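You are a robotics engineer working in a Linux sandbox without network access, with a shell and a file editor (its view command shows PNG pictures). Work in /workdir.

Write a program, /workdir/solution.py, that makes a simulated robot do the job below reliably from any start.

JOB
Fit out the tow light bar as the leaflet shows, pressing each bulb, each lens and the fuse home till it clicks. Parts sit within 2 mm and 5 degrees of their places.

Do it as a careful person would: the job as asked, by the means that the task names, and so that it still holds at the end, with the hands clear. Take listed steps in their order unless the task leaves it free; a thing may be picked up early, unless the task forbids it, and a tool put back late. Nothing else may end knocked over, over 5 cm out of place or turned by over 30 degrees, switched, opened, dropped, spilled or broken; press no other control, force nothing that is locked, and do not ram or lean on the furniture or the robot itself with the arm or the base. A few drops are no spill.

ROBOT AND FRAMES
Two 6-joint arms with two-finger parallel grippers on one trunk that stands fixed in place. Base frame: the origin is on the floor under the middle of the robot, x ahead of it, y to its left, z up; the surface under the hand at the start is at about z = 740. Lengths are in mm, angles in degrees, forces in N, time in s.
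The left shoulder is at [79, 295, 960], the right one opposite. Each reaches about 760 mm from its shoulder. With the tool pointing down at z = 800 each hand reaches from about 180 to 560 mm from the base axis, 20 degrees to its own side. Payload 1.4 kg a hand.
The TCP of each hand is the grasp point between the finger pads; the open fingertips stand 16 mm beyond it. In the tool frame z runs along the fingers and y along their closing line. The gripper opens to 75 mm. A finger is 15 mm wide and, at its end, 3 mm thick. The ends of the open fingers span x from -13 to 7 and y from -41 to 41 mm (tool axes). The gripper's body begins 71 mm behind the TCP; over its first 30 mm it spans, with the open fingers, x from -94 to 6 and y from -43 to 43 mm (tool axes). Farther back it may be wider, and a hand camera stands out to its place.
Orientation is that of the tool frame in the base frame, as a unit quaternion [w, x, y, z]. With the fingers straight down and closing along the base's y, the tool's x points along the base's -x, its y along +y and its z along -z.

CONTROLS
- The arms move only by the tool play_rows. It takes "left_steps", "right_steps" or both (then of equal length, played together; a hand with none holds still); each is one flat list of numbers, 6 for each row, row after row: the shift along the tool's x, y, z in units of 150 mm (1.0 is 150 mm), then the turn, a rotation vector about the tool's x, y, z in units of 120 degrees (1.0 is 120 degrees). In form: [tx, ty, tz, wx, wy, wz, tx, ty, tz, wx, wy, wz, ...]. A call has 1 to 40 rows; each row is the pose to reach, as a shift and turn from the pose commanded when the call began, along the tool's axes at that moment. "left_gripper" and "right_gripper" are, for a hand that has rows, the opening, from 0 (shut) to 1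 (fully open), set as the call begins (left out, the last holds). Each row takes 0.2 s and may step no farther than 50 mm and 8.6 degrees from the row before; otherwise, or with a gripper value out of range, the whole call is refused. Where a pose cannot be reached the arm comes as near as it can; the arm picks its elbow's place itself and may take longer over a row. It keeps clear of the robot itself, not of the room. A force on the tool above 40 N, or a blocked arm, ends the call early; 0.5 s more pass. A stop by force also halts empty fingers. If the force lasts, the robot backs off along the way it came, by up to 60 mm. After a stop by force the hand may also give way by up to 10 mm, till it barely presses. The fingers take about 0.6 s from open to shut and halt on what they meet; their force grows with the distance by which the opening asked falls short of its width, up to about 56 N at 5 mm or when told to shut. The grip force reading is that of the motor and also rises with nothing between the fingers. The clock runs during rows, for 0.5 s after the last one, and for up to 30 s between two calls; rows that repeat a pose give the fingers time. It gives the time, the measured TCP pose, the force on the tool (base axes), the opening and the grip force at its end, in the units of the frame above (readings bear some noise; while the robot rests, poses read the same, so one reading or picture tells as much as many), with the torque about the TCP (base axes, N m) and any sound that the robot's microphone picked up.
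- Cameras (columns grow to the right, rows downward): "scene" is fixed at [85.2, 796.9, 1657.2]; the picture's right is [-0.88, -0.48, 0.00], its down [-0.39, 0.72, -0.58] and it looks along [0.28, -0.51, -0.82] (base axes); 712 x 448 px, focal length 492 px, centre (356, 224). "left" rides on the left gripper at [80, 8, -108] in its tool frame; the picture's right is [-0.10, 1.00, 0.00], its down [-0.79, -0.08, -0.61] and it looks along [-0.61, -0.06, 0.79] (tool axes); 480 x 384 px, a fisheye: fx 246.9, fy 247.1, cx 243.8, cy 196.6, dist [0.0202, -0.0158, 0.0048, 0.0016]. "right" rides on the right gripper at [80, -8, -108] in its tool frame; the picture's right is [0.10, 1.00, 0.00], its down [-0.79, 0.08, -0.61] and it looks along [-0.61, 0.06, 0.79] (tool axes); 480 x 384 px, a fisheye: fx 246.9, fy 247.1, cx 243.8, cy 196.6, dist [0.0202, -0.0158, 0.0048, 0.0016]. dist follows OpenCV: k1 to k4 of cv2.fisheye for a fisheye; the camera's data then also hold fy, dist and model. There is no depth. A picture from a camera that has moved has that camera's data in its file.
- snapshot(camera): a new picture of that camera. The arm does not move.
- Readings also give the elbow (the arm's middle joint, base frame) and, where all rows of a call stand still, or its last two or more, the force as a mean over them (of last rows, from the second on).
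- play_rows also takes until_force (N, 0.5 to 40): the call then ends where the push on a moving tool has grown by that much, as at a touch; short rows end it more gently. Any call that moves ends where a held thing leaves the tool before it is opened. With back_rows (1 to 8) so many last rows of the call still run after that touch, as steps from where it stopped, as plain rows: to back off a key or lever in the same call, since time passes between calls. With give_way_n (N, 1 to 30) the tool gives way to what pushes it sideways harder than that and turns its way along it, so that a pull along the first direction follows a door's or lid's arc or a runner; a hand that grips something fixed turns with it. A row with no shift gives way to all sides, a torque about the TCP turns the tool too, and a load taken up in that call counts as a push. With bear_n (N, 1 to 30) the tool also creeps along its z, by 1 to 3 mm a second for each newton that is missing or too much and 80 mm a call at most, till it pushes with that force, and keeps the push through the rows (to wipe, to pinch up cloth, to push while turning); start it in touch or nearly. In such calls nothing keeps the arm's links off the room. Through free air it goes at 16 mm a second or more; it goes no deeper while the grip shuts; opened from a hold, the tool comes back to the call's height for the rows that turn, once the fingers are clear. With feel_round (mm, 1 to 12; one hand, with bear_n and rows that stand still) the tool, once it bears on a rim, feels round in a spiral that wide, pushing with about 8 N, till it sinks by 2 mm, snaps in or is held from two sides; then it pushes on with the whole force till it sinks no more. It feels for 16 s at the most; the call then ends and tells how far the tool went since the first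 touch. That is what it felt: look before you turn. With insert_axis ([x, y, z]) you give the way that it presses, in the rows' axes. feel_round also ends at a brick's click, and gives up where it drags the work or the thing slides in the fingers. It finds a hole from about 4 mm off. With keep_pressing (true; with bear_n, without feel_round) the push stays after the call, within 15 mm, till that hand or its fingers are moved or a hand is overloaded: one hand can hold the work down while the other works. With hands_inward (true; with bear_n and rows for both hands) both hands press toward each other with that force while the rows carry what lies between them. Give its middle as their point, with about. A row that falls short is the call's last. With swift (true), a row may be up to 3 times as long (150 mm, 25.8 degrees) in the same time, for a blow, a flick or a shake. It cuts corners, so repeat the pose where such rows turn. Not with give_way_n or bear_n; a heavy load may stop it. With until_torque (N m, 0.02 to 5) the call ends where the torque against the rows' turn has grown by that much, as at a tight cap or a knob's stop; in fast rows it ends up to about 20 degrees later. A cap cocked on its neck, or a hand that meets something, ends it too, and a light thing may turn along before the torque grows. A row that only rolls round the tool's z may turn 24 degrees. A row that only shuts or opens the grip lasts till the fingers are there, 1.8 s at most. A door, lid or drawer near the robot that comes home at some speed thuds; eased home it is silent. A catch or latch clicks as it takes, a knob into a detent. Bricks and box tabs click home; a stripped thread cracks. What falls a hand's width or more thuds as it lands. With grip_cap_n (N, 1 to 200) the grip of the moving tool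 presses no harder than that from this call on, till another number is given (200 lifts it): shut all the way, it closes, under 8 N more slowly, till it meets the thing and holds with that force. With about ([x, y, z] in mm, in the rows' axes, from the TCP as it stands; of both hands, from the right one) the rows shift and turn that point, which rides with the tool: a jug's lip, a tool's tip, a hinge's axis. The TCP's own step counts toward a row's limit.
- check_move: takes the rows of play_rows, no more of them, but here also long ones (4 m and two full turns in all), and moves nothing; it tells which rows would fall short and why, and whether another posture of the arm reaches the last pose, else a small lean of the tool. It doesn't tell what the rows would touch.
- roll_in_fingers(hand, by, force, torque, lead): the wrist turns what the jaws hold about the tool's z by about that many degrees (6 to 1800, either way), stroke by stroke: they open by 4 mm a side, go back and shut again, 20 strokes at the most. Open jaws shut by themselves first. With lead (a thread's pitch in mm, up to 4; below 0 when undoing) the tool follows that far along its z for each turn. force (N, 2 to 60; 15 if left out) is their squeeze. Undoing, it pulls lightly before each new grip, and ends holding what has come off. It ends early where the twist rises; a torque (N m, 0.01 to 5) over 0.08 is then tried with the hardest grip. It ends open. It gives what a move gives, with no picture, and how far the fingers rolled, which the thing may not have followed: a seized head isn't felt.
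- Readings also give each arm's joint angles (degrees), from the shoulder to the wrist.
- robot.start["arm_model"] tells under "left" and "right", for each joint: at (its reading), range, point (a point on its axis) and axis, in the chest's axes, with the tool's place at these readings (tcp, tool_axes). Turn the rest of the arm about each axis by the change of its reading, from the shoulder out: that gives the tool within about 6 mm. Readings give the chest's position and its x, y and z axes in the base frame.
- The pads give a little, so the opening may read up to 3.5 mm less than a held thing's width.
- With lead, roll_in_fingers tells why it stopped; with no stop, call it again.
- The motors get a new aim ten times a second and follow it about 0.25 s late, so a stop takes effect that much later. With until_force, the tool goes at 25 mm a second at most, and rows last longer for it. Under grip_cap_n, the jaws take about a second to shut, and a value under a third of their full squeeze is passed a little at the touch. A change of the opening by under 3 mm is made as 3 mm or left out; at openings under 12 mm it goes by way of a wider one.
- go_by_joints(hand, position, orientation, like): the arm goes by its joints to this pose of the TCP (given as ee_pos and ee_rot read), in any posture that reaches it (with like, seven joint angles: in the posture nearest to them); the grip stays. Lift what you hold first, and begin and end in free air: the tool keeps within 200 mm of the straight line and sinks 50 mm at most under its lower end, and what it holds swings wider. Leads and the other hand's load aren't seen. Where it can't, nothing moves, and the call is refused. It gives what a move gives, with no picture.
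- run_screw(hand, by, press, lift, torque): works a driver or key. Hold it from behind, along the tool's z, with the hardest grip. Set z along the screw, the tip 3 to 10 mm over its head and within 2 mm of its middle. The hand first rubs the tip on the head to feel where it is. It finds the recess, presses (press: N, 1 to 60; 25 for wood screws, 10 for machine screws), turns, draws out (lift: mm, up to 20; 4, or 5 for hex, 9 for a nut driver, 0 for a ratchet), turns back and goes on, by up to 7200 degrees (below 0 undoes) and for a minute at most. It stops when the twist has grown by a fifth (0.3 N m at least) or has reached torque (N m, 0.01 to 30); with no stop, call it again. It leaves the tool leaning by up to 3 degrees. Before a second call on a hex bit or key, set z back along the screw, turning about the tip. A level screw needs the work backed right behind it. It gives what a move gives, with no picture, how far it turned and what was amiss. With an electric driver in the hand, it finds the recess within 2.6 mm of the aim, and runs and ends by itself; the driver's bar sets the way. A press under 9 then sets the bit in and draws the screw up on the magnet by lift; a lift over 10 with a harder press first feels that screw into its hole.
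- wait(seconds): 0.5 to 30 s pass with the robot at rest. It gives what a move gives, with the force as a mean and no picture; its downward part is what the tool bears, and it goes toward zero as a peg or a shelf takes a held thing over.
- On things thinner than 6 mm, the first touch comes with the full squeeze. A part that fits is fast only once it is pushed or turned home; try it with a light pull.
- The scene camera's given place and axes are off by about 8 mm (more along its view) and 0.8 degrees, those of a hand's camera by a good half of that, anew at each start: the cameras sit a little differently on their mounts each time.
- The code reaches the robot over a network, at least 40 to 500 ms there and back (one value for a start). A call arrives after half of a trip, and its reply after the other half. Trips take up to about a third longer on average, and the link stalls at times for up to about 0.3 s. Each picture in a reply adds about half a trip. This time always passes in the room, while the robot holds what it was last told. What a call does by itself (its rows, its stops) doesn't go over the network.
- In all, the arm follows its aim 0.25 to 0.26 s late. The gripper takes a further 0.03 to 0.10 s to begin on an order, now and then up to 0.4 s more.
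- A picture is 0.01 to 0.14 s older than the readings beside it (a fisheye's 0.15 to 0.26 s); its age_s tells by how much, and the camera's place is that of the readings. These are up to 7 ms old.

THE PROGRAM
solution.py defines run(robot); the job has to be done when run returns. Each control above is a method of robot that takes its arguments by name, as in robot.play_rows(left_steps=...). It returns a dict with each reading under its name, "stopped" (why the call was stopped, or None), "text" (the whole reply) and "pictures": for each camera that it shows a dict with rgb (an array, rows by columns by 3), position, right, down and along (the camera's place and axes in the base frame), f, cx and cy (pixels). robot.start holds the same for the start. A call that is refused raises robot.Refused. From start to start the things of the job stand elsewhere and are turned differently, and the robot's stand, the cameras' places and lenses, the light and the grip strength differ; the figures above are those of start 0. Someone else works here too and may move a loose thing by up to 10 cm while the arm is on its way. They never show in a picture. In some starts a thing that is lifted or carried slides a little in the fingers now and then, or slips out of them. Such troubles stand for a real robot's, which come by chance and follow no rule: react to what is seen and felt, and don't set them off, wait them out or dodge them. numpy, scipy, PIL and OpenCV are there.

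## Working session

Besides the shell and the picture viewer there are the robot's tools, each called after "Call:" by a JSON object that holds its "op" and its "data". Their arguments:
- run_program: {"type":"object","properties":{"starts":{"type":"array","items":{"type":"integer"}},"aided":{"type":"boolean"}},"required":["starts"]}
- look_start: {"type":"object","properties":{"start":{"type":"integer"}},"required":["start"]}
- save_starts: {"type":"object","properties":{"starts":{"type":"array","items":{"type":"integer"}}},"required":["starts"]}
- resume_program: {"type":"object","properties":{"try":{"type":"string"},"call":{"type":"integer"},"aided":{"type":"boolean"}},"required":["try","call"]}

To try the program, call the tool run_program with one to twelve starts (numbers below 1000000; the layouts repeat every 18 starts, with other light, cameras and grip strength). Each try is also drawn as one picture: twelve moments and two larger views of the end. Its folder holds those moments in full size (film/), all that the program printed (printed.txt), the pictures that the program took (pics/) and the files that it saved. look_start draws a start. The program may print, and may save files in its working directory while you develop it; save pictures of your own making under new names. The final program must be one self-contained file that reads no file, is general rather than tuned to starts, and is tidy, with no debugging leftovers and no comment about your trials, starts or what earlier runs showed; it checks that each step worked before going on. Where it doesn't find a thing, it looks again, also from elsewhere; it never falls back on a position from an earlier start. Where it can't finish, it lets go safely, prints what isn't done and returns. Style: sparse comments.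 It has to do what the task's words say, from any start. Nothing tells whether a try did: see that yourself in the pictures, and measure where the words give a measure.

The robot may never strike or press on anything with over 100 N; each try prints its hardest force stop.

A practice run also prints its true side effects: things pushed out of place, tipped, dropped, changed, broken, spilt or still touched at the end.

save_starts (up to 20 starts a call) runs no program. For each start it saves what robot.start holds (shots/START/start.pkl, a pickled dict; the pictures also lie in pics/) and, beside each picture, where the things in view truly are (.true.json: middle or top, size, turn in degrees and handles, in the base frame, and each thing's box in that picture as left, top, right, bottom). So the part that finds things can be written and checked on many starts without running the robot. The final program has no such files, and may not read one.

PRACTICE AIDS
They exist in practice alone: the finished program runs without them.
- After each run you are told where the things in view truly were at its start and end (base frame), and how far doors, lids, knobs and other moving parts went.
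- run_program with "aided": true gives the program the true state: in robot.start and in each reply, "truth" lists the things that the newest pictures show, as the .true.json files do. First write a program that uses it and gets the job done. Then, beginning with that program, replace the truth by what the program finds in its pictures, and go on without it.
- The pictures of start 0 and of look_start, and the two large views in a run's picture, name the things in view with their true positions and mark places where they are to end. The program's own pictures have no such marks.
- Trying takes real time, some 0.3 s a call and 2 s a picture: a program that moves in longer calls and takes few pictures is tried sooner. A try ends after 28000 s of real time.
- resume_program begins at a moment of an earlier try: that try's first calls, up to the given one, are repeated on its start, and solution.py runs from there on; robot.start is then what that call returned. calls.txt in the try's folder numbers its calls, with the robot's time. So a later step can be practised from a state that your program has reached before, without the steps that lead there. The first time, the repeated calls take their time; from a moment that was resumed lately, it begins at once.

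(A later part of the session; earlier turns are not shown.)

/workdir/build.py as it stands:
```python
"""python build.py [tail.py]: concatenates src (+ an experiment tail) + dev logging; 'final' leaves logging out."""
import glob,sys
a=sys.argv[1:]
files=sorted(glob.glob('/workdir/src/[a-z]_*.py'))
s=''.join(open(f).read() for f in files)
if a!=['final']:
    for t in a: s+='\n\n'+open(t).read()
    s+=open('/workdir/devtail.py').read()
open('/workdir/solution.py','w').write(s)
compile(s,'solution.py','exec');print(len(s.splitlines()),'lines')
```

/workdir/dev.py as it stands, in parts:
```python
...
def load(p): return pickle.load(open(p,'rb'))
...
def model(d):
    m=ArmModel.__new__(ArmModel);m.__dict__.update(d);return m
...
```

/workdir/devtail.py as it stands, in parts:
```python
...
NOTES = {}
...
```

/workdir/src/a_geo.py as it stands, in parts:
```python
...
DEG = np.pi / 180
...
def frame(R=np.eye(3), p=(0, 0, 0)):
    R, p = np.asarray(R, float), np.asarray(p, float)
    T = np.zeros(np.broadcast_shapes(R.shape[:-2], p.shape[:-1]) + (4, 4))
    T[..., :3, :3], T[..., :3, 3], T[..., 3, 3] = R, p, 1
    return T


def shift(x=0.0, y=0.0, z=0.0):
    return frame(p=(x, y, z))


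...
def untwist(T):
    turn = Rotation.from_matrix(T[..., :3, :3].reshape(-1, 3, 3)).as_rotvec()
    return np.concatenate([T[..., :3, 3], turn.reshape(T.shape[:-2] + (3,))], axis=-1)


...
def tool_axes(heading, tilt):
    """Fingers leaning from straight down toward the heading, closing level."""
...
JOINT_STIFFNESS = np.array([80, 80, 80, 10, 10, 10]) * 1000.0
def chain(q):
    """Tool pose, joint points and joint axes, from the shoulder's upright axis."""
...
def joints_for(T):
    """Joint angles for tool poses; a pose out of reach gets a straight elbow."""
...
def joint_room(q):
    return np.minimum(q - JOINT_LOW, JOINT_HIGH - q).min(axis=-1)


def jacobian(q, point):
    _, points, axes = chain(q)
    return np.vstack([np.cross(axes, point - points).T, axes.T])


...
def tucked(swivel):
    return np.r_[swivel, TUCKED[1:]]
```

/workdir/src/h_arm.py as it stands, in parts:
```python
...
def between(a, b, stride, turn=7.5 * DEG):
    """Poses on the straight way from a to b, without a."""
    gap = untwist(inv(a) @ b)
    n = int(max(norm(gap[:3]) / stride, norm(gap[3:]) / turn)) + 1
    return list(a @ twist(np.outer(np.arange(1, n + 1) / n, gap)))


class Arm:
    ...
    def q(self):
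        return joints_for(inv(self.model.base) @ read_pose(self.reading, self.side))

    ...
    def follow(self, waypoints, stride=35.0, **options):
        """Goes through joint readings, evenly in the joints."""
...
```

View /workdir/v/a.png

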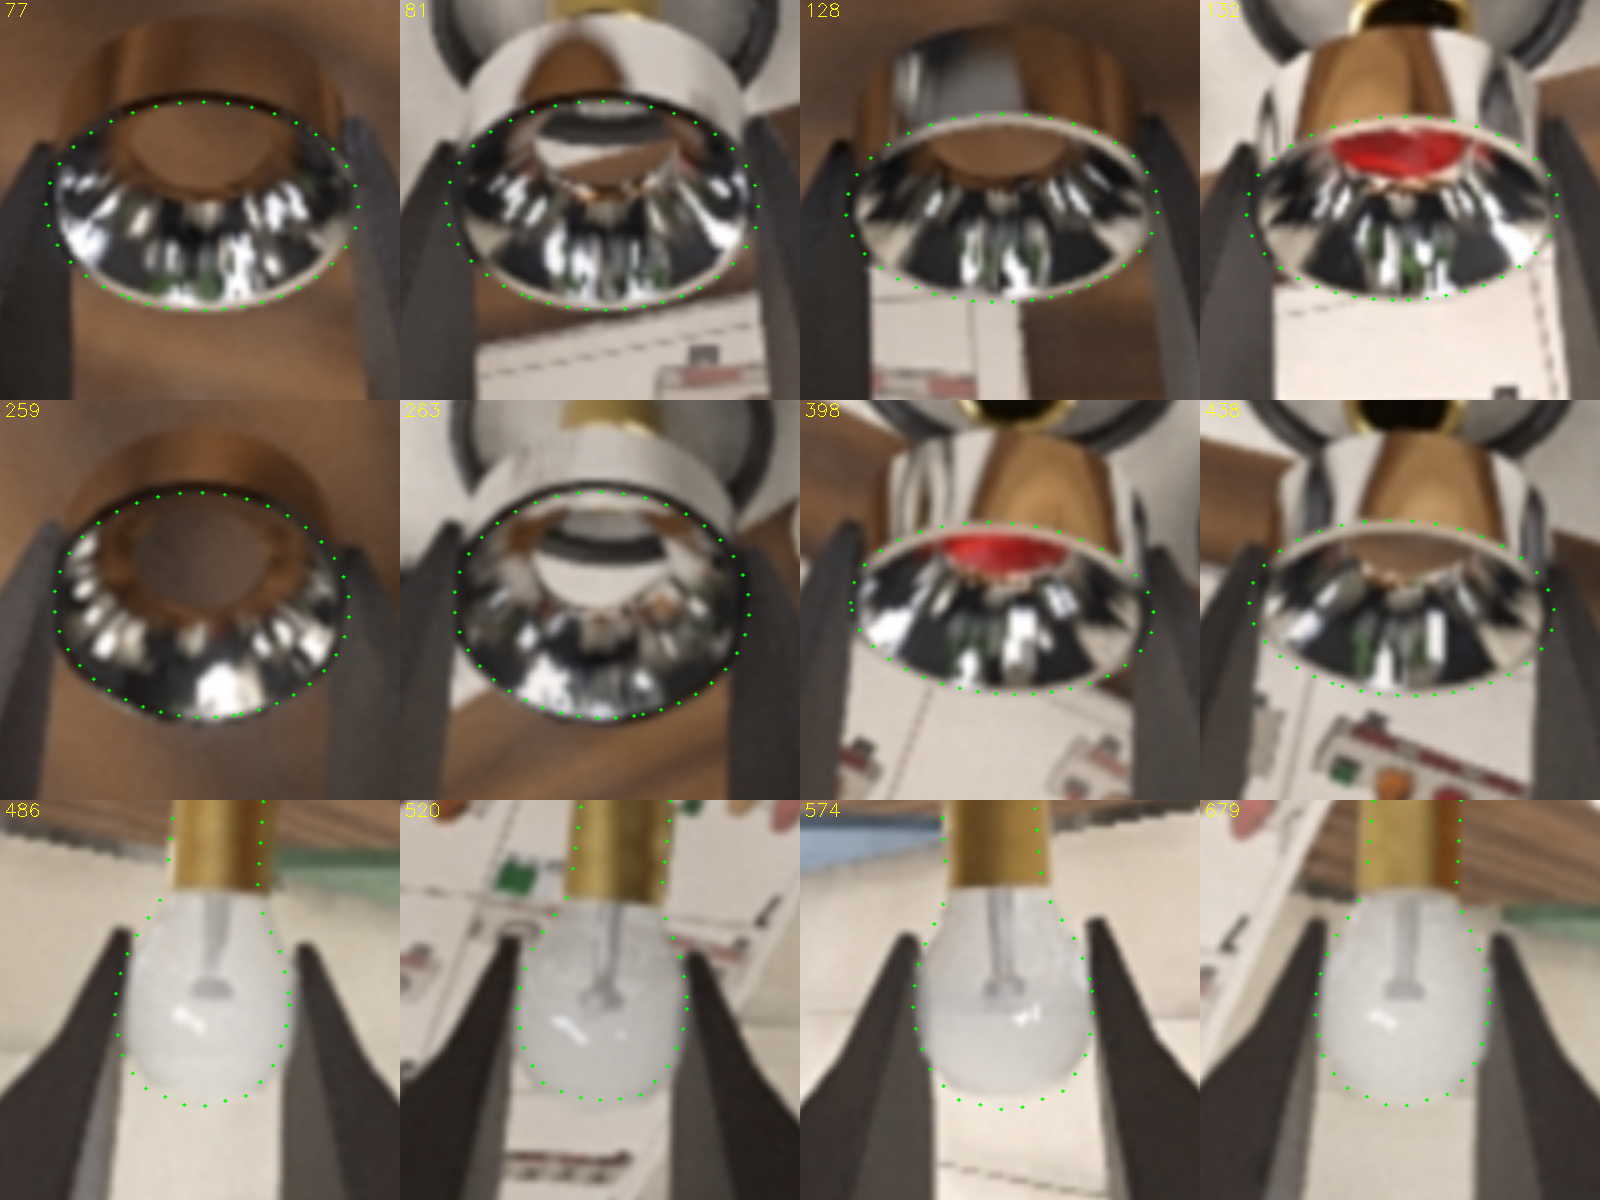

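```bash
cd /workdir; cat > an11.py <<'E'
from dev import *
run=sys.argv[1];S,L=load(f'runs/{run}/calls.pkl');ST=load(f'runs/{run}/states.pkl')
side=sys.argv[2]
for k in range(int(sys.argv[3]),int(sys.argv[4])):
    n,kw,r=L[k]
    if n!='play_rows': continue
    a0,a=ST[k][side],ST[k+1][side];qc=joints_for(inv(a['base'])@a['aim']);qc0=joints_for(inv(a['base'])@a0['aim']);q=a['q']
    W=np.r_[r[side+'_ft_force'],1000*np.array(r[side+'_torque'])];J=jacobian(q,chain(q)[0][:3,3])
    print(k+1,'dcmd',(qc-qc0)/DEG,'dq',(q-a0['q'])/DEG,'lag',(qc-q)/DEG,'fromF',-(J.T@W)/JOINT_STIFFNESS/DEG)
E
python an11.py 016_start3 right 160 205 | sed 's/\. /.0/g'
```

```text
161 dcmd [ 40.03  12.68 -15.57   3.7    2.09  -4.54] dq [40.13  9.18 -9.19  0.21  1.94 -4.24] lag [-0.27  0.65 -0.94  0.66  0.31 -0.26] fromF [-0.08 -0.07 -0.13 -1.0  -0.23 -0.13]
162 dcmd [-0.26  0.5  -9.34  9.21  0.31 -0.25] dq [-0.25  0.39 -9.8   9.32  0.18  0.03] lag [-0.28  0.76 -0.49  0.54  0.44 -0.54] fromF [-0.2  -0.11 -0.17 -1.12 -0.53 -0.32]
164 dcmd [-0.2  -0.07 -2.2   2.98  0.39 -0.22] dq [-0.29  0.13 -1.89  2.95  0.52 -0.61] lag [-0.19  0.56 -0.81  0.56  0.3  -0.16] fromF [-0.08 -0.35 -0.28 -0.97 -0.32 -0.22]
165 dcmd [ 0.07 -0.23 -0.48  0.32 -0.11  0.31] dq [ 0.09  0.09 -1.11  0.88 -0.11  0.07] lag [-0.21  0.24 -0.18  0.01  0.3   0.08] fromF [-0.04  0.1  -0.04 -0.73 -0.08 -0.21]
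166 dcmd [-0.0  -0.31  0.41 -0.38 -0.02  0.25] dq [-0.06 -0.19 -0.05 -0.22  0.1   0.24] lag [-0.16  0.12  0.27 -0.16  0.17  0.09] fromF [ 0.09 -0.03 -0.12 -0.95  0.11 -0.05]
167 dcmd [ 0.04 -0.16  0.45 -0.21 -0.1   0.06] dq [ 0.0   0.16 -0.02  0.08 -0.09  0.1 ] lag [-0.11 -0.2   0.74 -0.45  0.15  0.05] fromF [ 0.2   0.3   0.41  2.36  0.39 -0.19]
168 dcmd [ 0.04 -0.29  0.46 -0.28 -0.04 -0.02] dq [ 0.04 -0.0   0.03 -0.01  0.01 -0.1 ] lag [-0.11 -0.48  1.18 -0.72  0.11  0.13] fromF [-0.16  0.09  0.09  0.39 -0.53 -0.21]
169 dcmd [ 0.02 -0.87 -0.76  1.5  -0.06  0.08] dq [ 0.07 -0.39  0.14  0.95 -0.11  0.03] lag [-0.16 -0.96  0.27 -0.17  0.15  0.18] fromF [-0.06 -0.74 -0.51 -1.24 -0.13 -0.04]
170 dcmd [-0.02  1.11  1.69 -2.67  0.06 -0.08] dq [-0.08  0.44  1.09 -2.12  0.06  0.06] lag [-0.1  -0.3   0.88 -0.71  0.15  0.04] fromF [0.26 0.1  0.15 0.95 0.51 0.01]
171 dcmd [ 0.03 -0.31 -0.4   0.46 -0.01 -0.02] dq [ 0.0  -0.32  0.36 -0.31 -0.03 -0.09] lag [-0.07 -0.29  0.12  0.06  0.17  0.11] fromF [0.1  0.13 0.15 0.82 0.22 0.17]
172 dcmd [ 0.02 -0.06 -0.84  0.92  0.02  0.06] dq [ 0.06 -0.39  0.1   0.3  -0.02  0.06] lag [-0.11  0.03 -0.81  0.69  0.21  0.11] fromF [-0.07  0.12  0.09  0.24 -0.03 -0.06]
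173 dcmd [-0.03  0.25 -0.91  0.68  0.03  0.01] dq [ 0.06  0.0  -1.37  1.01 -0.03  0.05] lag [-0.19  0.28 -0.35  0.36  0.27  0.08] fromF [ 0.1  -0.11 -0.18 -1.14  0.1  -0.23]
174 dcmd [-0.07  0.24  0.19 -0.13  0.05 -0.02] dq [-0.13  0.14 -0.22  0.14  0.24  0.02] lag [-0.13  0.38  0.05  0.09  0.08  0.03] fromF [ 0.38  0.25  0.0  -1.24  0.94  0.36]
175 dcmd [ 0.04  0.13  0.36 -0.24 -0.14 -0.04] dq [ 0.09  0.26 -0.17  0.09 -0.19 -0.05] lag [-0.18  0.25  0.58 -0.24  0.13  0.04] fromF [ 0.0  -0.31 -0.2  -0.45  0.14  0.11]
176 dcmd [-0.04 -0.62 -0.7   1.44  0.01  0.0 ] dq [-0.04 -0.06 -0.69  1.02  0.06 -0.06] lag [-0.18 -0.31  0.57  0.19  0.07  0.11] fromF [0.2  0.05 0.03 0.14 0.65 0.12]
177 dcmd [ 0.04  0.85  1.62 -2.61 -0.01 -0.0 ] dq [-0.0   0.34  1.27 -1.99 -0.01  0.02] lag [-0.14  0.2   0.92 -0.43  0.08  0.08] fromF [-0.09  0.58  0.37  0.76 -0.34 -0.04]
178 dcmd [-0.05 -0.8   1.3  -0.25 -0.02 -0.01] dq [-0.14  0.04  1.21 -0.01  0.14 -0.04] lag [-0.05 -0.64  1.0  -0.67 -0.09  0.12] fromF [ 0.31 -0.0   0.03  0.38  0.71  0.3 ]
179 dcmd [ 0.08 -0.74 -0.17  0.11 -0.13  0.03] dq [-0.01 -0.7   0.18 -0.37 -0.1   0.02] lag [ 0.04 -0.68  0.65 -0.2  -0.12  0.13] fromF [-0.04  0.08  0.17  1.19 -0.26 -0.08]
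180 dcmd [ 0.08 -0.18 -0.31  0.4  -0.05  0.02] dq [ 0.09 -0.26 -0.03  0.15 -0.09 -0.04] lag [ 0.03 -0.6   0.36  0.06 -0.09  0.19] fromF [ 0.13 -0.28 -0.26 -1.07  0.31  0.13]
181 dcmd [ 0.01  0.03 -0.29  0.29  0.02  0.05] dq [ 0.01 -0.29  0.27 -0.09  0.03  0.01] lag [ 0.03 -0.28 -0.2   0.43 -0.1   0.22] fromF [-0.15  0.22  0.21  1.01 -0.4  -0.11]
182 dcmd [ 0.01 -0.18 -1.97  2.29 -0.01  0.05] dq [ 0.08  0.36 -2.04  2.85  0.08  0.28] lag [-0.04 -0.82 -0.13 -0.13 -0.19 -0.01] fromF [-0.02 -1.28 -0.88 -2.26 -0.18 -0.18]
183 dcmd [-0.01  0.43  2.88 -3.44  0.01 -0.05] dq [-0.1   0.35  1.7  -2.8   0.0  -0.05] lag [ 0.05 -0.74  1.05 -0.76 -0.18 -0.01] fromF [-0.03 -0.19 -0.1  -0.1  -0.03  0.06]
184 dcmd [ 0.02 -0.29  0.0   0.02 -0.09 -0.18] dq [ 0.02 -0.62  0.56 -0.45 -0.07 -0.11] lag [ 0.05 -0.41  0.49 -0.3  -0.2  -0.08] fromF [0.17 0.13 0.28 1.99 0.33 0.15]
185 dcmd [-0.0   0.19 -0.68  0.68 -0.02 -0.06] dq [-0.04  0.0  -0.1   0.24  0.09 -0.02] lag [ 0.08 -0.23 -0.08  0.15 -0.3  -0.12] fromF [-0.01 -0.12 -0.13 -0.67 -0.02  0.06]
186 dcmd [ 0.03  0.19 -0.6   0.49 -0.09 -0.04] dq [ 0.03  0.01 -0.07  0.06 -0.01  0.03] lag [ 0.08 -0.05 -0.61  0.58 -0.38 -0.19] fromF [-0.11 -0.03 -0.06 -0.43 -0.19 -0.05]
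187 dcmd [ 0.0   0.18 -0.54  0.44 -0.08 -0.07] dq [ 0.03 -0.01 -1.14  1.34 -0.16 -0.13] lag [ 0.05  0.13 -0.01 -0.32 -0.3  -0.13] fromF [-0.18 -0.07 -0.34 -2.89 -0.52 -0.34]
188 dcmd [-0.03  0.18  0.37 -0.63  0.05  0.04] dq [ 0.02  0.23 -0.25  0.11 -0.07  0.15] lag [ 0.0   0.08  0.6  -1.06 -0.18 -0.24] fromF [0.22 0.26 0.41 2.45 0.51 0.09]
189 dcmd [-0.05 -0.51 -0.63  0.94  0.13 -0.1 ] dq [ 0.05  0.11 -0.48  0.53  0.08 -0.08] lag [-0.09 -0.54  0.45 -0.65 -0.14 -0.26] fromF [-0.14 -0.35 -0.3  -1.08 -0.44 -0.13]
190 dcmd [ 0.05  0.75  1.55 -2.1  -0.13  0.1 ] dq [-0.03  0.07  1.28 -1.97 -0.05 -0.01] lag [-0.02  0.14  0.73 -0.78 -0.22 -0.15] fromF [0.14 0.52 0.33 0.55 0.42 0.12]
191 dcmd [-0.0   1.14 -2.14  1.27  0.07  0.06] dq [-0.02  0.15 -0.2  -0.06  0.04 -0.01] lag [-0.01  1.13 -1.21  0.55 -0.18 -0.08] fromF [-0.02 -0.33 -0.42 -2.36 -0.1   0.13]
192 dcmd [ 0.01  0.72 -1.78  1.36  0.03  0.05] dq [-0.01  1.4  -2.73  2.06  0.03 -0.03] lag [ 0.02  0.45 -0.26 -0.15 -0.18  0.0 ] fromF [-0.06 -0.24 -0.3  -1.61  0.01 -0.05]
193 dcmd [ 0.02 -0.4   0.41 -0.29  0.0   0.08] dq [ 0.02 -0.01 -0.0   0.01 -0.01  0.02] lag [ 0.02  0.06  0.15 -0.46 -0.17  0.06] fromF [ 0.26 -0.07 -0.14 -0.95  0.67  0.12]
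194 dcmd [ 0.0  -0.39  0.41 -0.3   0.01  0.06] dq [ 0.04 -0.1   0.25 -0.4  -0.05  0.02] lag [-0.02 -0.24  0.32 -0.36 -0.11  0.09] fromF [-0.0   0.38  0.42  2.08  0.02 -0.16]
195 dcmd [-0.03 -0.32  0.21  0.02  0.05  0.04] dq [ 0.02 -0.04  0.05 -0.01 -0.01  0.02] lag [-0.06 -0.52  0.48 -0.33 -0.04  0.11] fromF [ 0.31 -0.12 -0.01  0.39  0.86  0.24]
196 dcmd [-0.05 -0.9  -1.06  1.85  0.07  0.04] dq [-0.15 -0.67 -0.64  1.91  0.08 -0.02] lag [ 0.04 -0.74  0.05 -0.39 -0.05  0.16] fromF [ 0.09 -0.05  0.18  1.77  0.34  0.12]
197 dcmd [ 0.05  1.16  1.95 -3.0  -0.07 -0.04] dq [-0.01  0.35  1.29 -2.83  0.1   0.05] lag [ 0.1   0.06  0.7  -0.56 -0.23  0.07] fromF [ 0.16  0.29  0.13 -0.21  0.3  -0.05]
198 dcmd [ 0.11  0.06 -0.16  0.57 -0.11 -0.01] dq [ 0.14  0.08  0.09  0.17 -0.12 -0.02] lag [ 0.06  0.03  0.45 -0.15 -0.22  0.08] fromF [-0.08 -0.02 -0.1  -0.83 -0.13  0.03]
199 dcmd [-0.03 -0.1  -0.43  0.63  0.01  0.01] dq [-0.03 -0.1   0.15 -0.05  0.01 -0.03] lag [ 0.06  0.04 -0.12  0.52 -0.23  0.12] fromF [ 0.07 -0.2  -0.16 -0.68  0.11 -0.03]
200 dcmd [-0.0  -0.02 -0.54  0.66 -0.0   0.03] dq [ 0.04 -0.15  0.22  0.04 -0.05  0.03] lag [ 0.02  0.17 -0.89  1.14 -0.18  0.12] fromF [0.2  0.3  0.24 0.82 0.58 0.16]
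201 dcmd [-0.04  0.1  -0.72  0.63  0.04  0.0 ] dq [ 0.03  0.01 -0.55  0.77 -0.07 -0.01] lag [-0.05  0.26 -1.07  1.01 -0.07  0.13] fromF [0.04 0.11 0.22 1.53 0.1  0.21]
202 dcmd [-0.06  0.09 -0.28  0.02  0.09  0.01] dq [-0.04  0.49 -1.01  0.87  0.02 -0.03] lag [-0.07 -0.14 -0.34  0.16 -0.0   0.17] fromF [ 0.17 -0.55 -0.38 -0.93  0.45 -0.24]
203 dcmd [-0.03 -0.92 -0.63  0.97  0.09  0.05] dq [-0.14  0.65 -1.59  1.46  0.12 -0.03] lag [ 0.04 -1.7   0.62 -0.33 -0.03  0.25] fromF [-0.03 -0.95 -0.38  0.84 -0.11  0.11]
204 dcmd [ 0.03  1.2   1.47 -2.1  -0.09 -0.05] dq [ 0.09  0.05  1.23 -2.27 -0.08 -0.02] lag [-0.02 -0.55  0.86 -0.17 -0.04  0.22] fromF [-0.14  0.28  0.25  1.04 -0.19 -0.2 ]
205 dcmd [ 0.04 -0.84  1.03 -0.3   0.04  0.12] dq [ 0.06 -0.8   1.27 -0.25 -0.09  0.04] lag [-0.04 -0.59  0.63 -0.22  0.09  0.3 ] fromF [-0.26 -0.0   0.12  1.09 -0.55 -0.13]
```

```bash
cd /workdir; cat > an12.py <<'E'
from dev import *
run=sys.argv[1];S,L=load(f'runs/{run}/calls.pkl');ST=load(f'runs/{run}/states.pkl')
last={}
for k in range(60,420):
    n,kw,r=L[k]
    if n!='play_rows': continue
    side='left' if 'left_steps' in kw else 'right';other='right' if side=='left' else 'left'
    a0,a=ST[k][side],ST[k+1][side];qc=joints_for(inv(a['base'])@a['aim']);qc0=joints_for(inv(a['base'])@a0['aim']);q=a['q']
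    if np.abs(qc-qc0).max()<1e-6: print(k+1,'hold',side,'dq',(q-a0['q'])/DEG,'lag',(qc-q)/DEG,'dp',np.array(r[side+'_ee_pos'])-last[side])
    if last.get('side')==other: print(k+1,'idle',other,np.array(r[other+'_ee_pos'])-last[other])
    last={s:np.array(r[s+'_ee_pos']) for s in('left','right')};last['side']=side
E
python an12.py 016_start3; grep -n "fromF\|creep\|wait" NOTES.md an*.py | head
```

```text
65 hold right dq [ 0.   -0.15  0.14 -0.18  0.04  0.13] lag [ 0.09 -0.32  0.19 -0.03 -0.16 -0.24] dp [-0.2  0.1 -0.3]
70 idle right [ 0.3  0.3 -0.6]
75 hold left dq [ 0.01 -0.29 -0.01  0.19  0.01  0.01] lag [-0.06  0.06 -0.09 -0.03 -0.   -0.25] dp [-0.3  0.  -1.9]
89 hold left dq [-0.05 -0.29  0.52 -0.36  0.1   0.08] lag [ 0.1  -0.24  0.09 -0.   -0.27 -0.06] dp [ 0.5 -0.2 -0.1]
92 idle left [ 0.3 -0.3  0.1]
93 hold right dq [-0.05 -0.3  -0.37  0.21 -0.06  0.06] lag [-0.1   0.18  0.09 -0.03  0.21 -0.12] dp [-1.2 -0.9 -4.4]
103 hold right dq [ 0.04  0.05  0.18 -0.34  0.02 -0.07] lag [ 0.02 -0.02  0.07  0.27 -0.16 -0.  ] dp [-0.4  0.3  1.1]
113 idle right [0.3 0.2 0. ]
114 hold left dq [-0.06 -0.03 -0.26  0.17 -0.   -0.06] lag [ 0.17 -0.63  1.86 -1.35 -0.13  0.13] dp [-0.5 -0.5 -1.4]
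126 hold left dq [-0.03  0.08 -0.87  0.63  0.37 -0.32] lag [-0.04  0.25  0.03 -0.05 -0.07  0.06] dp [-1.3  0.8 -3.2]
146 hold left dq [-0.13 -0.21  0.17 -0.1   0.42  0.27] lag [ 0.1  -0.49  0.68 -0.67 -0.25  0.09] dp [ 0.   0.3 -1.1]
149 hold left dq [-0.12  0.11 -0.09  0.11  0.21 -0.1 ] lag [ 0.02  0.08 -0.07 -0.04 -0.17  0.25] dp [0.1 0.  0.1]
150 idle left [0. 0. 0.]
157 hold right dq [ 0.02  0.16  0.22 -0.04 -0.08 -0.23] lag [-0.1  -0.36  0.62 -0.23  0.16  0.04] dp [ 1.4 -0.4  2.6]
240 hold right dq [-0.01 -0.08 -0.21  0.54  0.    0.01] lag [-0.18 -0.57  0.09 -0.05  0.3   0.02] dp [ 0.3  0.5 -1.1]
242 hold right dq [ 0.04 -0.07  0.61 -0.78 -0.01  0.03] lag [-0.07  0.23  0.21 -0.03  0.07  0.05] dp [-0.2  0.3  1.8]
257 hold right dq [-0.03 -0.24  0.46 -0.48  0.03 -0.14] lag [-0.11  0.19 -0.3   0.29  0.2  -0.1 ] dp [ 0.2 -0.2  0.1]
290 hold right dq [ 0.07 -0.07 -0.04  0.11 -0.   -0.04] lag [-0.   -0.17 -0.06 -0.3   0.34 -0.08] dp [-0.1  0.5 -0.7]
293 idle right [ 0.   0.  -0.2]
303 hold left dq [-0.11  0.47 -0.18  0.05  0.24  0.05] lag [ 0.03 -0.02  0.25 -0.05 -0.2   0.06] dp [ 0.8 -0.2  3.3]
379 hold left dq [-0.19 -0.07  0.36 -0.4   0.04 -0.18] lag [ 0.16  0.27 -0.06  0.19 -0.1  -0.1 ] dp [ 0.5 -1.2  0.5]
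381 hold left dq [ 0.16  0.26 -0.1   0.19 -0.08  0.14] lag [ 0.34  0.15 -0.15  0.08 -0.41  0.33] dp [0.9 0.3 0.9]
384 idle left [-0.1  0.2  0.1]
392 hold right dq [ 0.02 -0.23  0.09  0.14  0.04 -0.23] lag [-0.04  0.14 -0.35 -0.    0.23  0.11] dp [ 0.   0.3 -1.6]
418 hold right dq [ 0.   -0.14  0.23 -0.33 -0.04 -0.01] lag [-0.1  -0.59  0.64 -0.34  0.15 -0.24] dp [-0.4 -0.4 -0.4]
an11.py:9:    print(k+1,'dcmd',(qc-qc0)/DEG,'dq',(q-a0['q'])/DEG,'lag',(qc-q)/DEG,'fromF',-(J.T@W)/JOINT_STIFFNESS/DEG)
```

```bash
cd /workdir; cat > x5.py <<'E'
def run(robot):
    L, R = Arm(robot, "left"), Arm(robot, "right")
    rng = np.random.default_rng(int(robot.start["left_ee_pos"][0]))
    R.follow([tucked(R.q[0]), tucked(-65 * DEG)])
    home = frame(tool_axes(-20 * DEG, 15 * DEG), (490, 100, 890))
    L.follow([tucked(L.q[0]), joints_for(inv(L.model.base) @ home)])
    rec = NOTES["rec"] = []
    def play(tag, aims):
        L.play(aims); rec.append((tag, L.aim, L.reading["t"], L.q, L.reading["left_ft_force"]))
    for t in range(5):
        play("step", [shift(*rng.uniform(-1, 1, 3) * (3, 3, 8)) @ home])
        for _ in range(5): play("hold", [L.aim])
    for n, rests in ((2, 8), (10, 8), (10, 2)):
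        for t in range(3):
            play("up", between(L.aim, shift(z=12) @ home, 6) + [shift(z=12) @ home] * 2)
            play(f"down{n},{rests}", between(L.aim, home, 12.1 / n) + [home] * rests)
            play("hold", [L.aim] * 4)
    L.follow([tucked(0)])
    chk = NOTES["chk"] = []
    NOTES["base"] = L.model.base
    while len(chk) < 90:
        T = frame(tool_axes(rng.uniform(-np.pi, np.pi), rng.uniform(-40, 60) * DEG), rng.uniform((150, -50, 750), (290, 620, 750)))
        Ts = np.array([shift(z=z) @ T for z in range(150, -1, -10)])
        if joint_room(joints_for(inv(L.model.base) @ Ts)).min() < 4 * DEG: continue
        rows = untwist(inv(L.aim) @ np.concatenate([shift(x=60) @ Ts[:1], Ts])) / L.ROW_UNITS
        try: chk.append((Ts, robot.check_move(left_steps=rows.ravel().tolist())["text"]))
        except robot.Refused as e: chk.append((Ts, "REFUSED " + str(e)))
E
python build.py x5.py
```

```text
1533 lines
```

Call:
{"op": "run_program", "data": {"starts": [3,11,12,13], "aided": true}}

```text
start 3: the program ran to its end; ended at 108 s after 151 calls; force stops 0; side effects: none; picture: runs/017_start3/film.png
truly, at the start (base frame, mm): reflector cup middle [422.0, 424.0, 748.0], turned -14.0 degrees; reflector cup middle [583.0, 368.0, 748.0], turned -35.0 degrees; reflector cup middle [581.0, -160.0, 748.0], turned 175.0 degrees; reflector cup middle [589.0, 199.0, 748.0], turned -44.0 degrees; reflector cup middle [610.0, -367.0, 748.0], turned -135.0 degrees; push-in bulb middle [592.0, 315.0, 751.0], turned 85.0 degrees; amber beehive lens middle [416.0, -314.0, 768.0], turned 61.0 degrees; push-in bulb middle [359.0, 287.0, 751.0], turned 128.0 degrees; red beehive lens middle [200.0, 203.0, 768.0], turned 90.0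 degrees; push-in bulb middle [284.0, -14.0, 751.0], turned -179.0 degrees; white beehive lens middle [590.0, -535.0, 768.0], turned 160.0 degrees; push-in bulb middle [346.0, -185.0, 751.0], turned -2.0 degrees; red beehive lens middle [574.0, 32.0, 768.0], turned 65.0 degrees; push-in bulb middle [288.0, -126.0, 751.0], turned -125.0 degrees; amber beehive lens middle [433.0, 246.0, 768.0], turned 137.0 degrees; green fuse middle [357.0, -234.0, 744.0], turned 11.0 degrees
truly, at the end (base frame, mm): reflector cup middle [422.0, 424.0, 748.0], turned -14.0 degrees; reflector cup middle [583.0, 368.0, 748.0], turned -35.0 degrees; reflector cup middle [581.0, -160.0, 748.0], turned 175.0 degrees; reflector cup middle [589.0, 199.0, 748.0], turned -44.0 degrees; reflector cup middle [610.0, -367.0, 748.0], turned -135.0 degrees; push-in bulb middle [592.0, 315.0, 751.0], turned 85.0 degrees; amber beehive lens middle [416.0, -314.0, 768.0], turned 61.0 degrees; push-in bulb middle [359.0, 287.0, 751.0], turned 128.0 degrees; red beehive lens middle [200.0, 203.0, 768.0], turned 90.0 degrees; push-in bulb middle [284.0, -14.0, 751.0], turned -179.0 degrees; white beehive lens middle [590.0, -535.0, 768.0], turned 160.0 degrees; push-in bulb middle [346.0, -185.0, 751.0], turned -2.0 degrees; red beehive lens middle [574.0, 32.0, 768.0], turned 65.0 degrees; push-in bulb middle [288.0, -126.0, 751.0], turned -125.0 degrees; amber beehive lens middle [433.0, 246.0, 768.0], turned 137.0 degrees; green fuse middle [357.0, -234.0, 744.0], turned 11.0 degrees

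start 11: the program ran to its end; ended at 116 s after 150 calls; force stops 0; side effects: none; picture: runs/017_start11/film.png
truly, at the start (base frame, mm): reflector cup middle [509.0, 115.0, 748.0], turned 9.0 degrees; reflector cup middle [296.0, 0.0, 748.0], turned -87.0 degrees; reflector cup middle [380.0, -562.0, 748.0], turned -29.0 degrees; reflector cup middle [391.0, 161.0, 748.0], turned -113.0 degrees; reflector cup middle [479.0, -624.0, 748.0], turned -82.0 degrees; push-in bulb middle [258.0, -311.0, 751.0], turned -158.0 degrees; amber beehive lens middle [257.0, -478.0, 768.0], turned 123.0 degrees; push-in bulb middle [411.0, -3.0, 751.0], turned -148.0 degrees; red beehive lens middle [276.0, -156.0, 768.0], turned -90.0 degrees; push-in bulb middle [587.0, -175.0, 751.0], turned -26.0 degrees; white beehive lens middle [487.0, -475.0, 768.0], turned 80.0 degrees; push-in bulb middle [416.0, -372.0, 751.0], turned 147.0 degrees; red beehive lens middle [704.0, -466.0, 768.0], turned -62.0 degrees; push-in bulb middle [255.0, -253.0, 751.0], turned 173.0 degrees; amber beehive lens middle [512.0, 200.0, 768.0], turned 119.0 degrees; green fuse middle [354.0, -148.0, 744.0], turned -85.0 degrees
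truly, at the end (base frame, mm): reflector cup middle [509.0, 115.0, 748.0], turned 9.0 degrees; reflector cup middle [296.0, 0.0, 748.0], turned -87.0 degrees; reflector cup middle [380.0, -562.0, 748.0], turned -29.0 degrees; reflector cup middle [391.0, 161.0, 748.0], turned -113.0 degrees; reflector cup middle [479.0, -624.0, 748.0], turned -82.0 degrees; push-in bulb middle [258.0, -311.0, 751.0], turned -158.0 degrees; amber beehive lens middle [257.0, -478.0, 768.0], turned 123.0 degrees; push-in bulb middle [411.0, -3.0, 751.0], turned -148.0 degrees; red beehive lens middle [276.0, -156.0, 768.0], turned -90.0 degrees; push-in bulb middle [587.0, -175.0, 751.0], turned -26.0 degrees; white beehive lens middle [487.0, -475.0, 768.0], turned 80.0 degrees; push-in bulb middle [416.0, -372.0, 751.0], turned 147.0 degrees; red beehive lens middle [704.0, -466.0, 768.0], turned -62.0 degrees; push-in bulb middle [255.0, -253.0, 751.0], turned 173.0 degrees; amber beehive lens middle [512.0, 200.0, 768.0], turned 119.0 degrees; green fuse middle [354.0, -148.0, 744.0], turned -85.0 degrees

start 12: the program ran to its end; ended at 92 s after 150 calls; force stops 0; side effects: none; picture: runs/017_start12/film.png
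truly, at the start (base frame, mm): reflector cup middle [491.0, 408.0, 748.0], turned 21.0 degrees; reflector cup middle [322.0, 18.0, 748.0], turned -88.0 degrees; reflector cup middle [177.0, -196.0, 748.0], turned 18.0 degrees; reflector cup middle [585.0, 445.0, 748.0], turned 47.0 degrees; reflector cup middle [286.0, -159.0, 748.0], turned 25.0 degrees; push-in bulb middle [279.0, 169.0, 751.0], turned 95.0 degrees; amber beehive lens middle [704.0, -403.0, 768.0], turned 162.0 degrees; push-in bulb middle [440.0, -86.0, 751.0], turned 59.0 degrees; red beehive lens middle [312.0, 385.0, 768.0], turned 94.0 degrees; push-in bulb middle [294.0, -57.0, 751.0], turned 161.0 degrees; white beehive lens middle [345.0, -453.0, 768.0], turned 17.0 degrees; push-in bulb middle [208.0, 94.0, 751.0], turned -137.0 degrees; red beehive lens middle [514.0, -299.0, 768.0], turned -18.0 degrees; push-in bulb middle [289.0, 243.0, 751.0], turned 136.0 degrees; amber beehive lens middle [610.0, 186.0, 768.0], turned -155.0 degrees; green fuse middle [419.0, -312.0, 744.0], turned 30.0 degrees
truly, at the end (base frame, mm): reflector cup middle [491.0, 408.0, 748.0], turned 21.0 degrees; reflector cup middle [322.0, 18.0, 748.0], turned -88.0 degrees; reflector cup middle [177.0, -196.0, 748.0], turned 18.0 degrees; reflector cup middle [585.0, 445.0, 748.0], turned 47.0 degrees; reflector cup middle [286.0, -159.0, 748.0], turned 25.0 degrees; push-in bulb middle [279.0, 169.0, 751.0], turned 95.0 degrees; amber beehive lens middle [704.0, -403.0, 768.0], turned 162.0 degrees; push-in bulb middle [440.0, -86.0, 751.0], turned 59.0 degrees; red beehive lens middle [312.0, 385.0, 768.0], turned 94.0 degrees; push-in bulb middle [294.0, -57.0, 751.0], turned 161.0 degrees; white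 beehive lens middle [345.0, -453.0, 768.0], turned 17.0 degrees; push-in bulb middle [208.0, 94.0, 751.0], turned -137.0 degrees; red beehive lens middle [514.0, -299.0, 768.0], turned -18.0 degrees; push-in bulb middle [289.0, 243.0, 751.0], turned 136.0 degrees; amber beehive lens middle [610.0, 186.0, 768.0], turned -155.0 degrees; green fuse middle [419.0, -312.0, 744.0], turned 30.0 degrees

start 13: the program ran to its end; ended at 97 s after 150 calls; force stops 0; side effects: none; picture: runs/017_start13/film.png
truly, at the start (base frame, mm): reflector cup middle [680.0, 345.0, 748.0], turned -139.0 degrees; reflector cup middle [360.0, 404.0, 748.0], turned -78.0 degrees; reflector cup middle [370.0, -255.0, 748.0], turned 179.0 degrees; reflector cup middle [269.0, 227.0, 748.0], turned 13.0 degrees; reflector cup middle [560.0, -473.0, 748.0], turned 160.0 degrees; push-in bulb middle [559.0, 292.0, 751.0], turned -164.0 degrees; amber beehive lens middle [454.0, -501.0, 768.0], turned 174.0 degrees; push-in bulb middle [342.0, -140.0, 751.0], turned -91.0 degrees; red beehive lens middle [590.0, 422.0, 768.0], turned -108.0 degrees; push-in bulb middle [334.0, 77.0, 751.0], turned -82.0 degrees; white beehive lens middle [677.0, -220.0, 768.0], turned -38.0 degrees; push-in bulb middle [360.0, 143.0, 751.0], turned -165.0 degrees; red beehive lens middle [442.0, -271.0, 768.0], turned 154.0 degrees; amber beehive lens middle [451.0, 296.0, 768.0], turned 93.0 degrees; green fuse middle [553.0, -372.0, 744.0], turned 90.0 degrees; bulb block middle [443.0, -37.0, 749.0], turned -90.0 degrees
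truly, at the end (base frame, mm): reflector cup middle [680.0, 345.0, 748.0], turned -139.0 degrees; reflector cup middle [360.0, 404.0, 748.0], turned -78.0 degrees; reflector cup middle [370.0, -255.0, 748.0], turned 179.0 degrees; reflector cup middle [269.0, 227.0, 748.0], turned 13.0 degrees; reflector cup middle [560.0, -473.0, 748.0], turned 160.0 degrees; push-in bulb middle [559.0, 292.0, 751.0], turned -164.0 degrees; amber beehive lens middle [454.0, -501.0, 768.0], turned 174.0 degrees; push-in bulb middle [342.0, -140.0, 751.0], turned -91.0 degrees; red beehive lens middle [590.0, 422.0, 768.0], turned -108.0 degrees; push-in bulb middle [334.0, 77.0, 751.0], turned -82.0 degrees; white beehive lens middle [677.0, -220.0, 768.0], turned -38.0 degrees; push-in bulb middle [360.0, 143.0, 751.0], turned -165.0 degrees; red beehive lens middle [442.0, -271.0, 768.0], turned 154.0 degrees; amber beehive lens middle [451.0, 296.0, 768.0], turned 93.0 degrees; green fuse middle [553.0, -372.0, 744.0], turned 90.0 degrees; bulb block middle [443.0, -37.0, 749.0], turned -90.0 degrees
```

```bash
cd /workdir; ls -la --time-style=full-iso runs/017_*/{solution.py,calls.pkl} | awk '{print $7,$9}'; cat > an13.py <<'E'
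from dev import *
np.set_printoptions(precision=1)
for run in sys.argv[1:]:
    N=load(f'runs/{run}/notes.pkl');B=N['base'];line=''
    for tag,aim,t,q,F in N['rec']:
        e=(B@chain(q)[0]-aim)[:3,3]
        if tag in('step','up'): print(line);line=''
        line+=f' {tag if tag!="hold" else ""}{e}'
    print(line)
E
python an13.py 017_start3 017_start11 017_start12; python - <<'E'
import pickle
N=pickle.load(open('/workdir/runs/017_start3/notes.pkl','rb'))
for Ts,t in N['chk'][:5]: print(Ts[-1][:3,3].round(),t[:500])
E
```

```text
01:31:35.861716355 runs/017_start11/calls.pkl
01:30:02.111014666 runs/017_start11/solution.py
01:31:19.261999617 runs/017_start12/calls.pkl
01:30:02.010617642 runs/017_start12/solution.py
01:31:22.498054034 runs/017_start13/calls.pkl
01:30:02.682288032 runs/017_start13/solution.py
01:31:30.653716165 runs/017_start3/calls.pkl
01:30:02.469868934 runs/017_start3/solution.py

 step[-1.8  1.6  3.6] [-1.1  1.9  4.2] [-1.1  1.9  4.2] [-1.1  1.9  4.2] [-1.1  1.9  4.2] [-1.1  1.9  4.2]
 step[-0.7  2.3  0.7] [-0.8  2.3  0.4] [-0.8  2.3  0.4] [-0.8  2.3  0.4] [-0.8  2.3  0.4] [-0.8  2.3  0.4]
 step[-1.8  2.6 -3.4] [-1.8  2.6 -3.6] [-1.7  2.6 -3.5] [-1.7  2.6 -3.5] [-1.7  2.6 -3.5] [-1.7  2.6 -3.4]
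 step[-1.2  1.7  2.5] [-1.2  1.7  2.6] [-1.2  1.7  2.6] [-1.2  1.7  2.6] [-1.2  1.7  2.6] [-1.2  1.7  2.6]
 step[-0.4  1.3 -4.9] [-0.1  1.9 -5.2] [-0.1  1.9 -5.2] [-0.1  1.9 -5.2] [-0.1  1.9 -5.1] [-0.1  1.9 -5.1]
 up[-1.2  0.9 -3.5] down2,8[-1.9  1.4 -1.9] [-1.9  1.4 -1.9]
 up[-1.4  1.5 -3.7] down2,8[0.6 1.4 2. ] [0.6 1.4 1.9]
 up[ 0.5  0.7 -0.4] down2,8[1.7 0.1 3.3] [1.7 0.1 3.2]
 up[ 0.2  1.2 -2.8] down10,8[ 0.5 -0.2  2.9] [ 0.5 -0.2  2.9]
 up[-0.2  0.6 -1.8] down10,8[-0.   1.6  0.1] [-0.   1.6  0.1]
 up[-0.3  1.3 -3. ] down10,8[0.7 0.5 1.6] [0.7 0.5 1.6]
 up[ 0.6  0.  -0.7] down10,2[-0.5  0.5 -0.2] [-0.5  0.5 -0.2]
 up[ 1.   0.1 -1.2] down10,2[-0.8  0.2  0.5] [-0.8  0.2  0.4]
 up[-1.6  0.4 -3.8] down10,2[-1.1  1.3 -0.9] [-1.4  0.6 -0.8]

 step[-0.4 -1.5  1.4] [-0.4 -1.6  1.6] [-0.3 -1.6  1.6] [-0.3 -1.6  1.6] [-0.3 -1.6  1.6] [-0.3 -1.5  1.6]
 step[0.6 0.8 0.5] [0.6 0.8 0.6] [0.6 0.8 0.5] [0.6 0.7 0.5] [0.5 0.7 0.5] [0.5 0.7 0.5]
 step[0.1 0.3 1.8] [0.  0.3 1.9] [0.  0.3 1.9] [0.  0.3 1.8] [0.  0.2 1.8] [0.  0.2 1.8]
 step[-1.1 -1.5 -0.4] [-0.4 -0.6 -0.7] [-0.4 -0.6 -0.7] [-0.4 -0.6 -0.7] [-0.4 -0.6 -0.7] [-0.4 -0.6 -0.7]
 step[-0.1  0.1 -2.2] [-0.1  0.1 -2.2] [-0.1  0.  -2.2] [-0.1  0.  -2.2] [-0.1  0.  -2.2] [-0.1 -0.1 -2.1]
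 up[-0.8 -0.9 -1.8] down2,8[ 0.6 -1.1  2.2] [ 0.6 -1.   2.1]
 up[ 0.1 -0.9 -0.9] down2,8[-0.5 -1.1  1.1] [-0.5 -1.1  1.1]
 up[-1.  -0.5 -3.1] down2,8[-0.2 -1.2  1.1] [-0.2 -1.2  1.1]
 up[-0.2 -1.1 -2.1] down10,8[-0.2 -1.2  0.8] [-0.2 -1.2  0.8]
 up[ 0.  -1.1 -1.7] down10,8[ 0.3 -1.   2.1] [ 0.2 -1.   2.1]
 up[-0.3 -0.7 -1.9] down10,8[-0.7 -0.6  0.2] [-0.7 -0.6  0.2]
 up[-0.4 -0.6 -2.7] down10,2[-0.2 -0.8  0.3] [-0.2 -0.8  0.3]
 up[-0.2 -0.5 -1.5] down10,2[-0.2 -1.   1.1] [-0.2 -0.9  1. ]
 up[-0.4 -0.8 -2. ] down10,2[-0.6 -0.7  1. ] [-0.6 -0.6  0.9]

 step[-0.2 -2.3  2.3] [ 0.2 -1.4  1.2] [ 0.1 -1.4  1.2] [ 0.1 -1.4  1.2] [ 0.1 -1.4  1.2] [ 0.1 -1.4  1.2]
 step[-0.6 -1.   0.7] [-0.6 -1.   0.9] [-0.6 -1.   0.9] [-0.6 -1.   0.9] [-0.6 -1.   0.9] [-0.6 -1.   0.9]
 step[ 0.5 -0.4 -2.2] [ 0.5 -0.4 -2.4] [ 0.5 -0.4 -2.4] [ 0.5 -0.4 -2.4] [ 0.5 -0.4 -2.4] [ 0.5 -0.4 -2.4]
 step[-0.3 -2.1  4.7] [-0.4 -2.1  4.7] [-0.4 -2.1  4.7] [-0.4 -2.1  4.6] [-0.4 -2.   4.6] [-0.4 -2.   4.6]
 step[-0.7 -1.  -2.4] [-0.7 -1.  -2.5] [-0.7 -1.  -2.5] [-0.7 -1.  -2.4] [-0.7 -1.  -2.4] [-0.7 -1.  -2.4]
 up[-0.5 -0.4 -2.4] down2,8[-0.2 -0.7  0.6] [-0.2 -0.7  0.6]
 up[ 0.5 -1.2 -0.3] down2,8[ 0.  -0.7  2. ] [-0.  -0.6  2. ]
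 up[-0.8 -0.9 -2.3] down2,8[-0.9 -0.4  0.1] [-0.9 -0.4  0.1]
 up[-1.4  0.4 -3. ] down10,8[ 0.5 -0.8  3.3] [ 0.5 -0.8  3.2]
 up[ 0.1 -0.3 -0.8] down10,8[ 0.3 -0.1  2.4] [ 0.3 -0.1  2.3]
 up[-0.2 -0.2 -0.5] down10,8[-0.7 -0.3 -0.2] [-0.7 -0.3 -0.2]
 up[-1.6  0.3 -3.5] down10,2[-0.4 -0.   1.4] [-0.4 -0.   1.4]
 up[-1.1 -0.1 -3. ] down10,2[-0.3 -0.1  0.7] [-0.3 -0.1  0.7]
 up[-0.4  0.2 -1.1] down10,2[ 0.7 -0.3  2.8] [ 0.6 -0.3  2.8]
[211. 540. 750.] every row is in reach
[200. 450. 750.] every row is in reach
[233.  47. 750.] every row is in reach
[253.  65. 750.] every row is in reach
[162. -28. 750.] left hand would fall short: row 5, 6, 7, 8, 9, 10, 11, 12, 13, 14, 15, 16, 17 (row 5: the arm would meet the robot's body; short by 6.0 mm and 0.0 degrees; no clear posture reaches the last pose from here)
```

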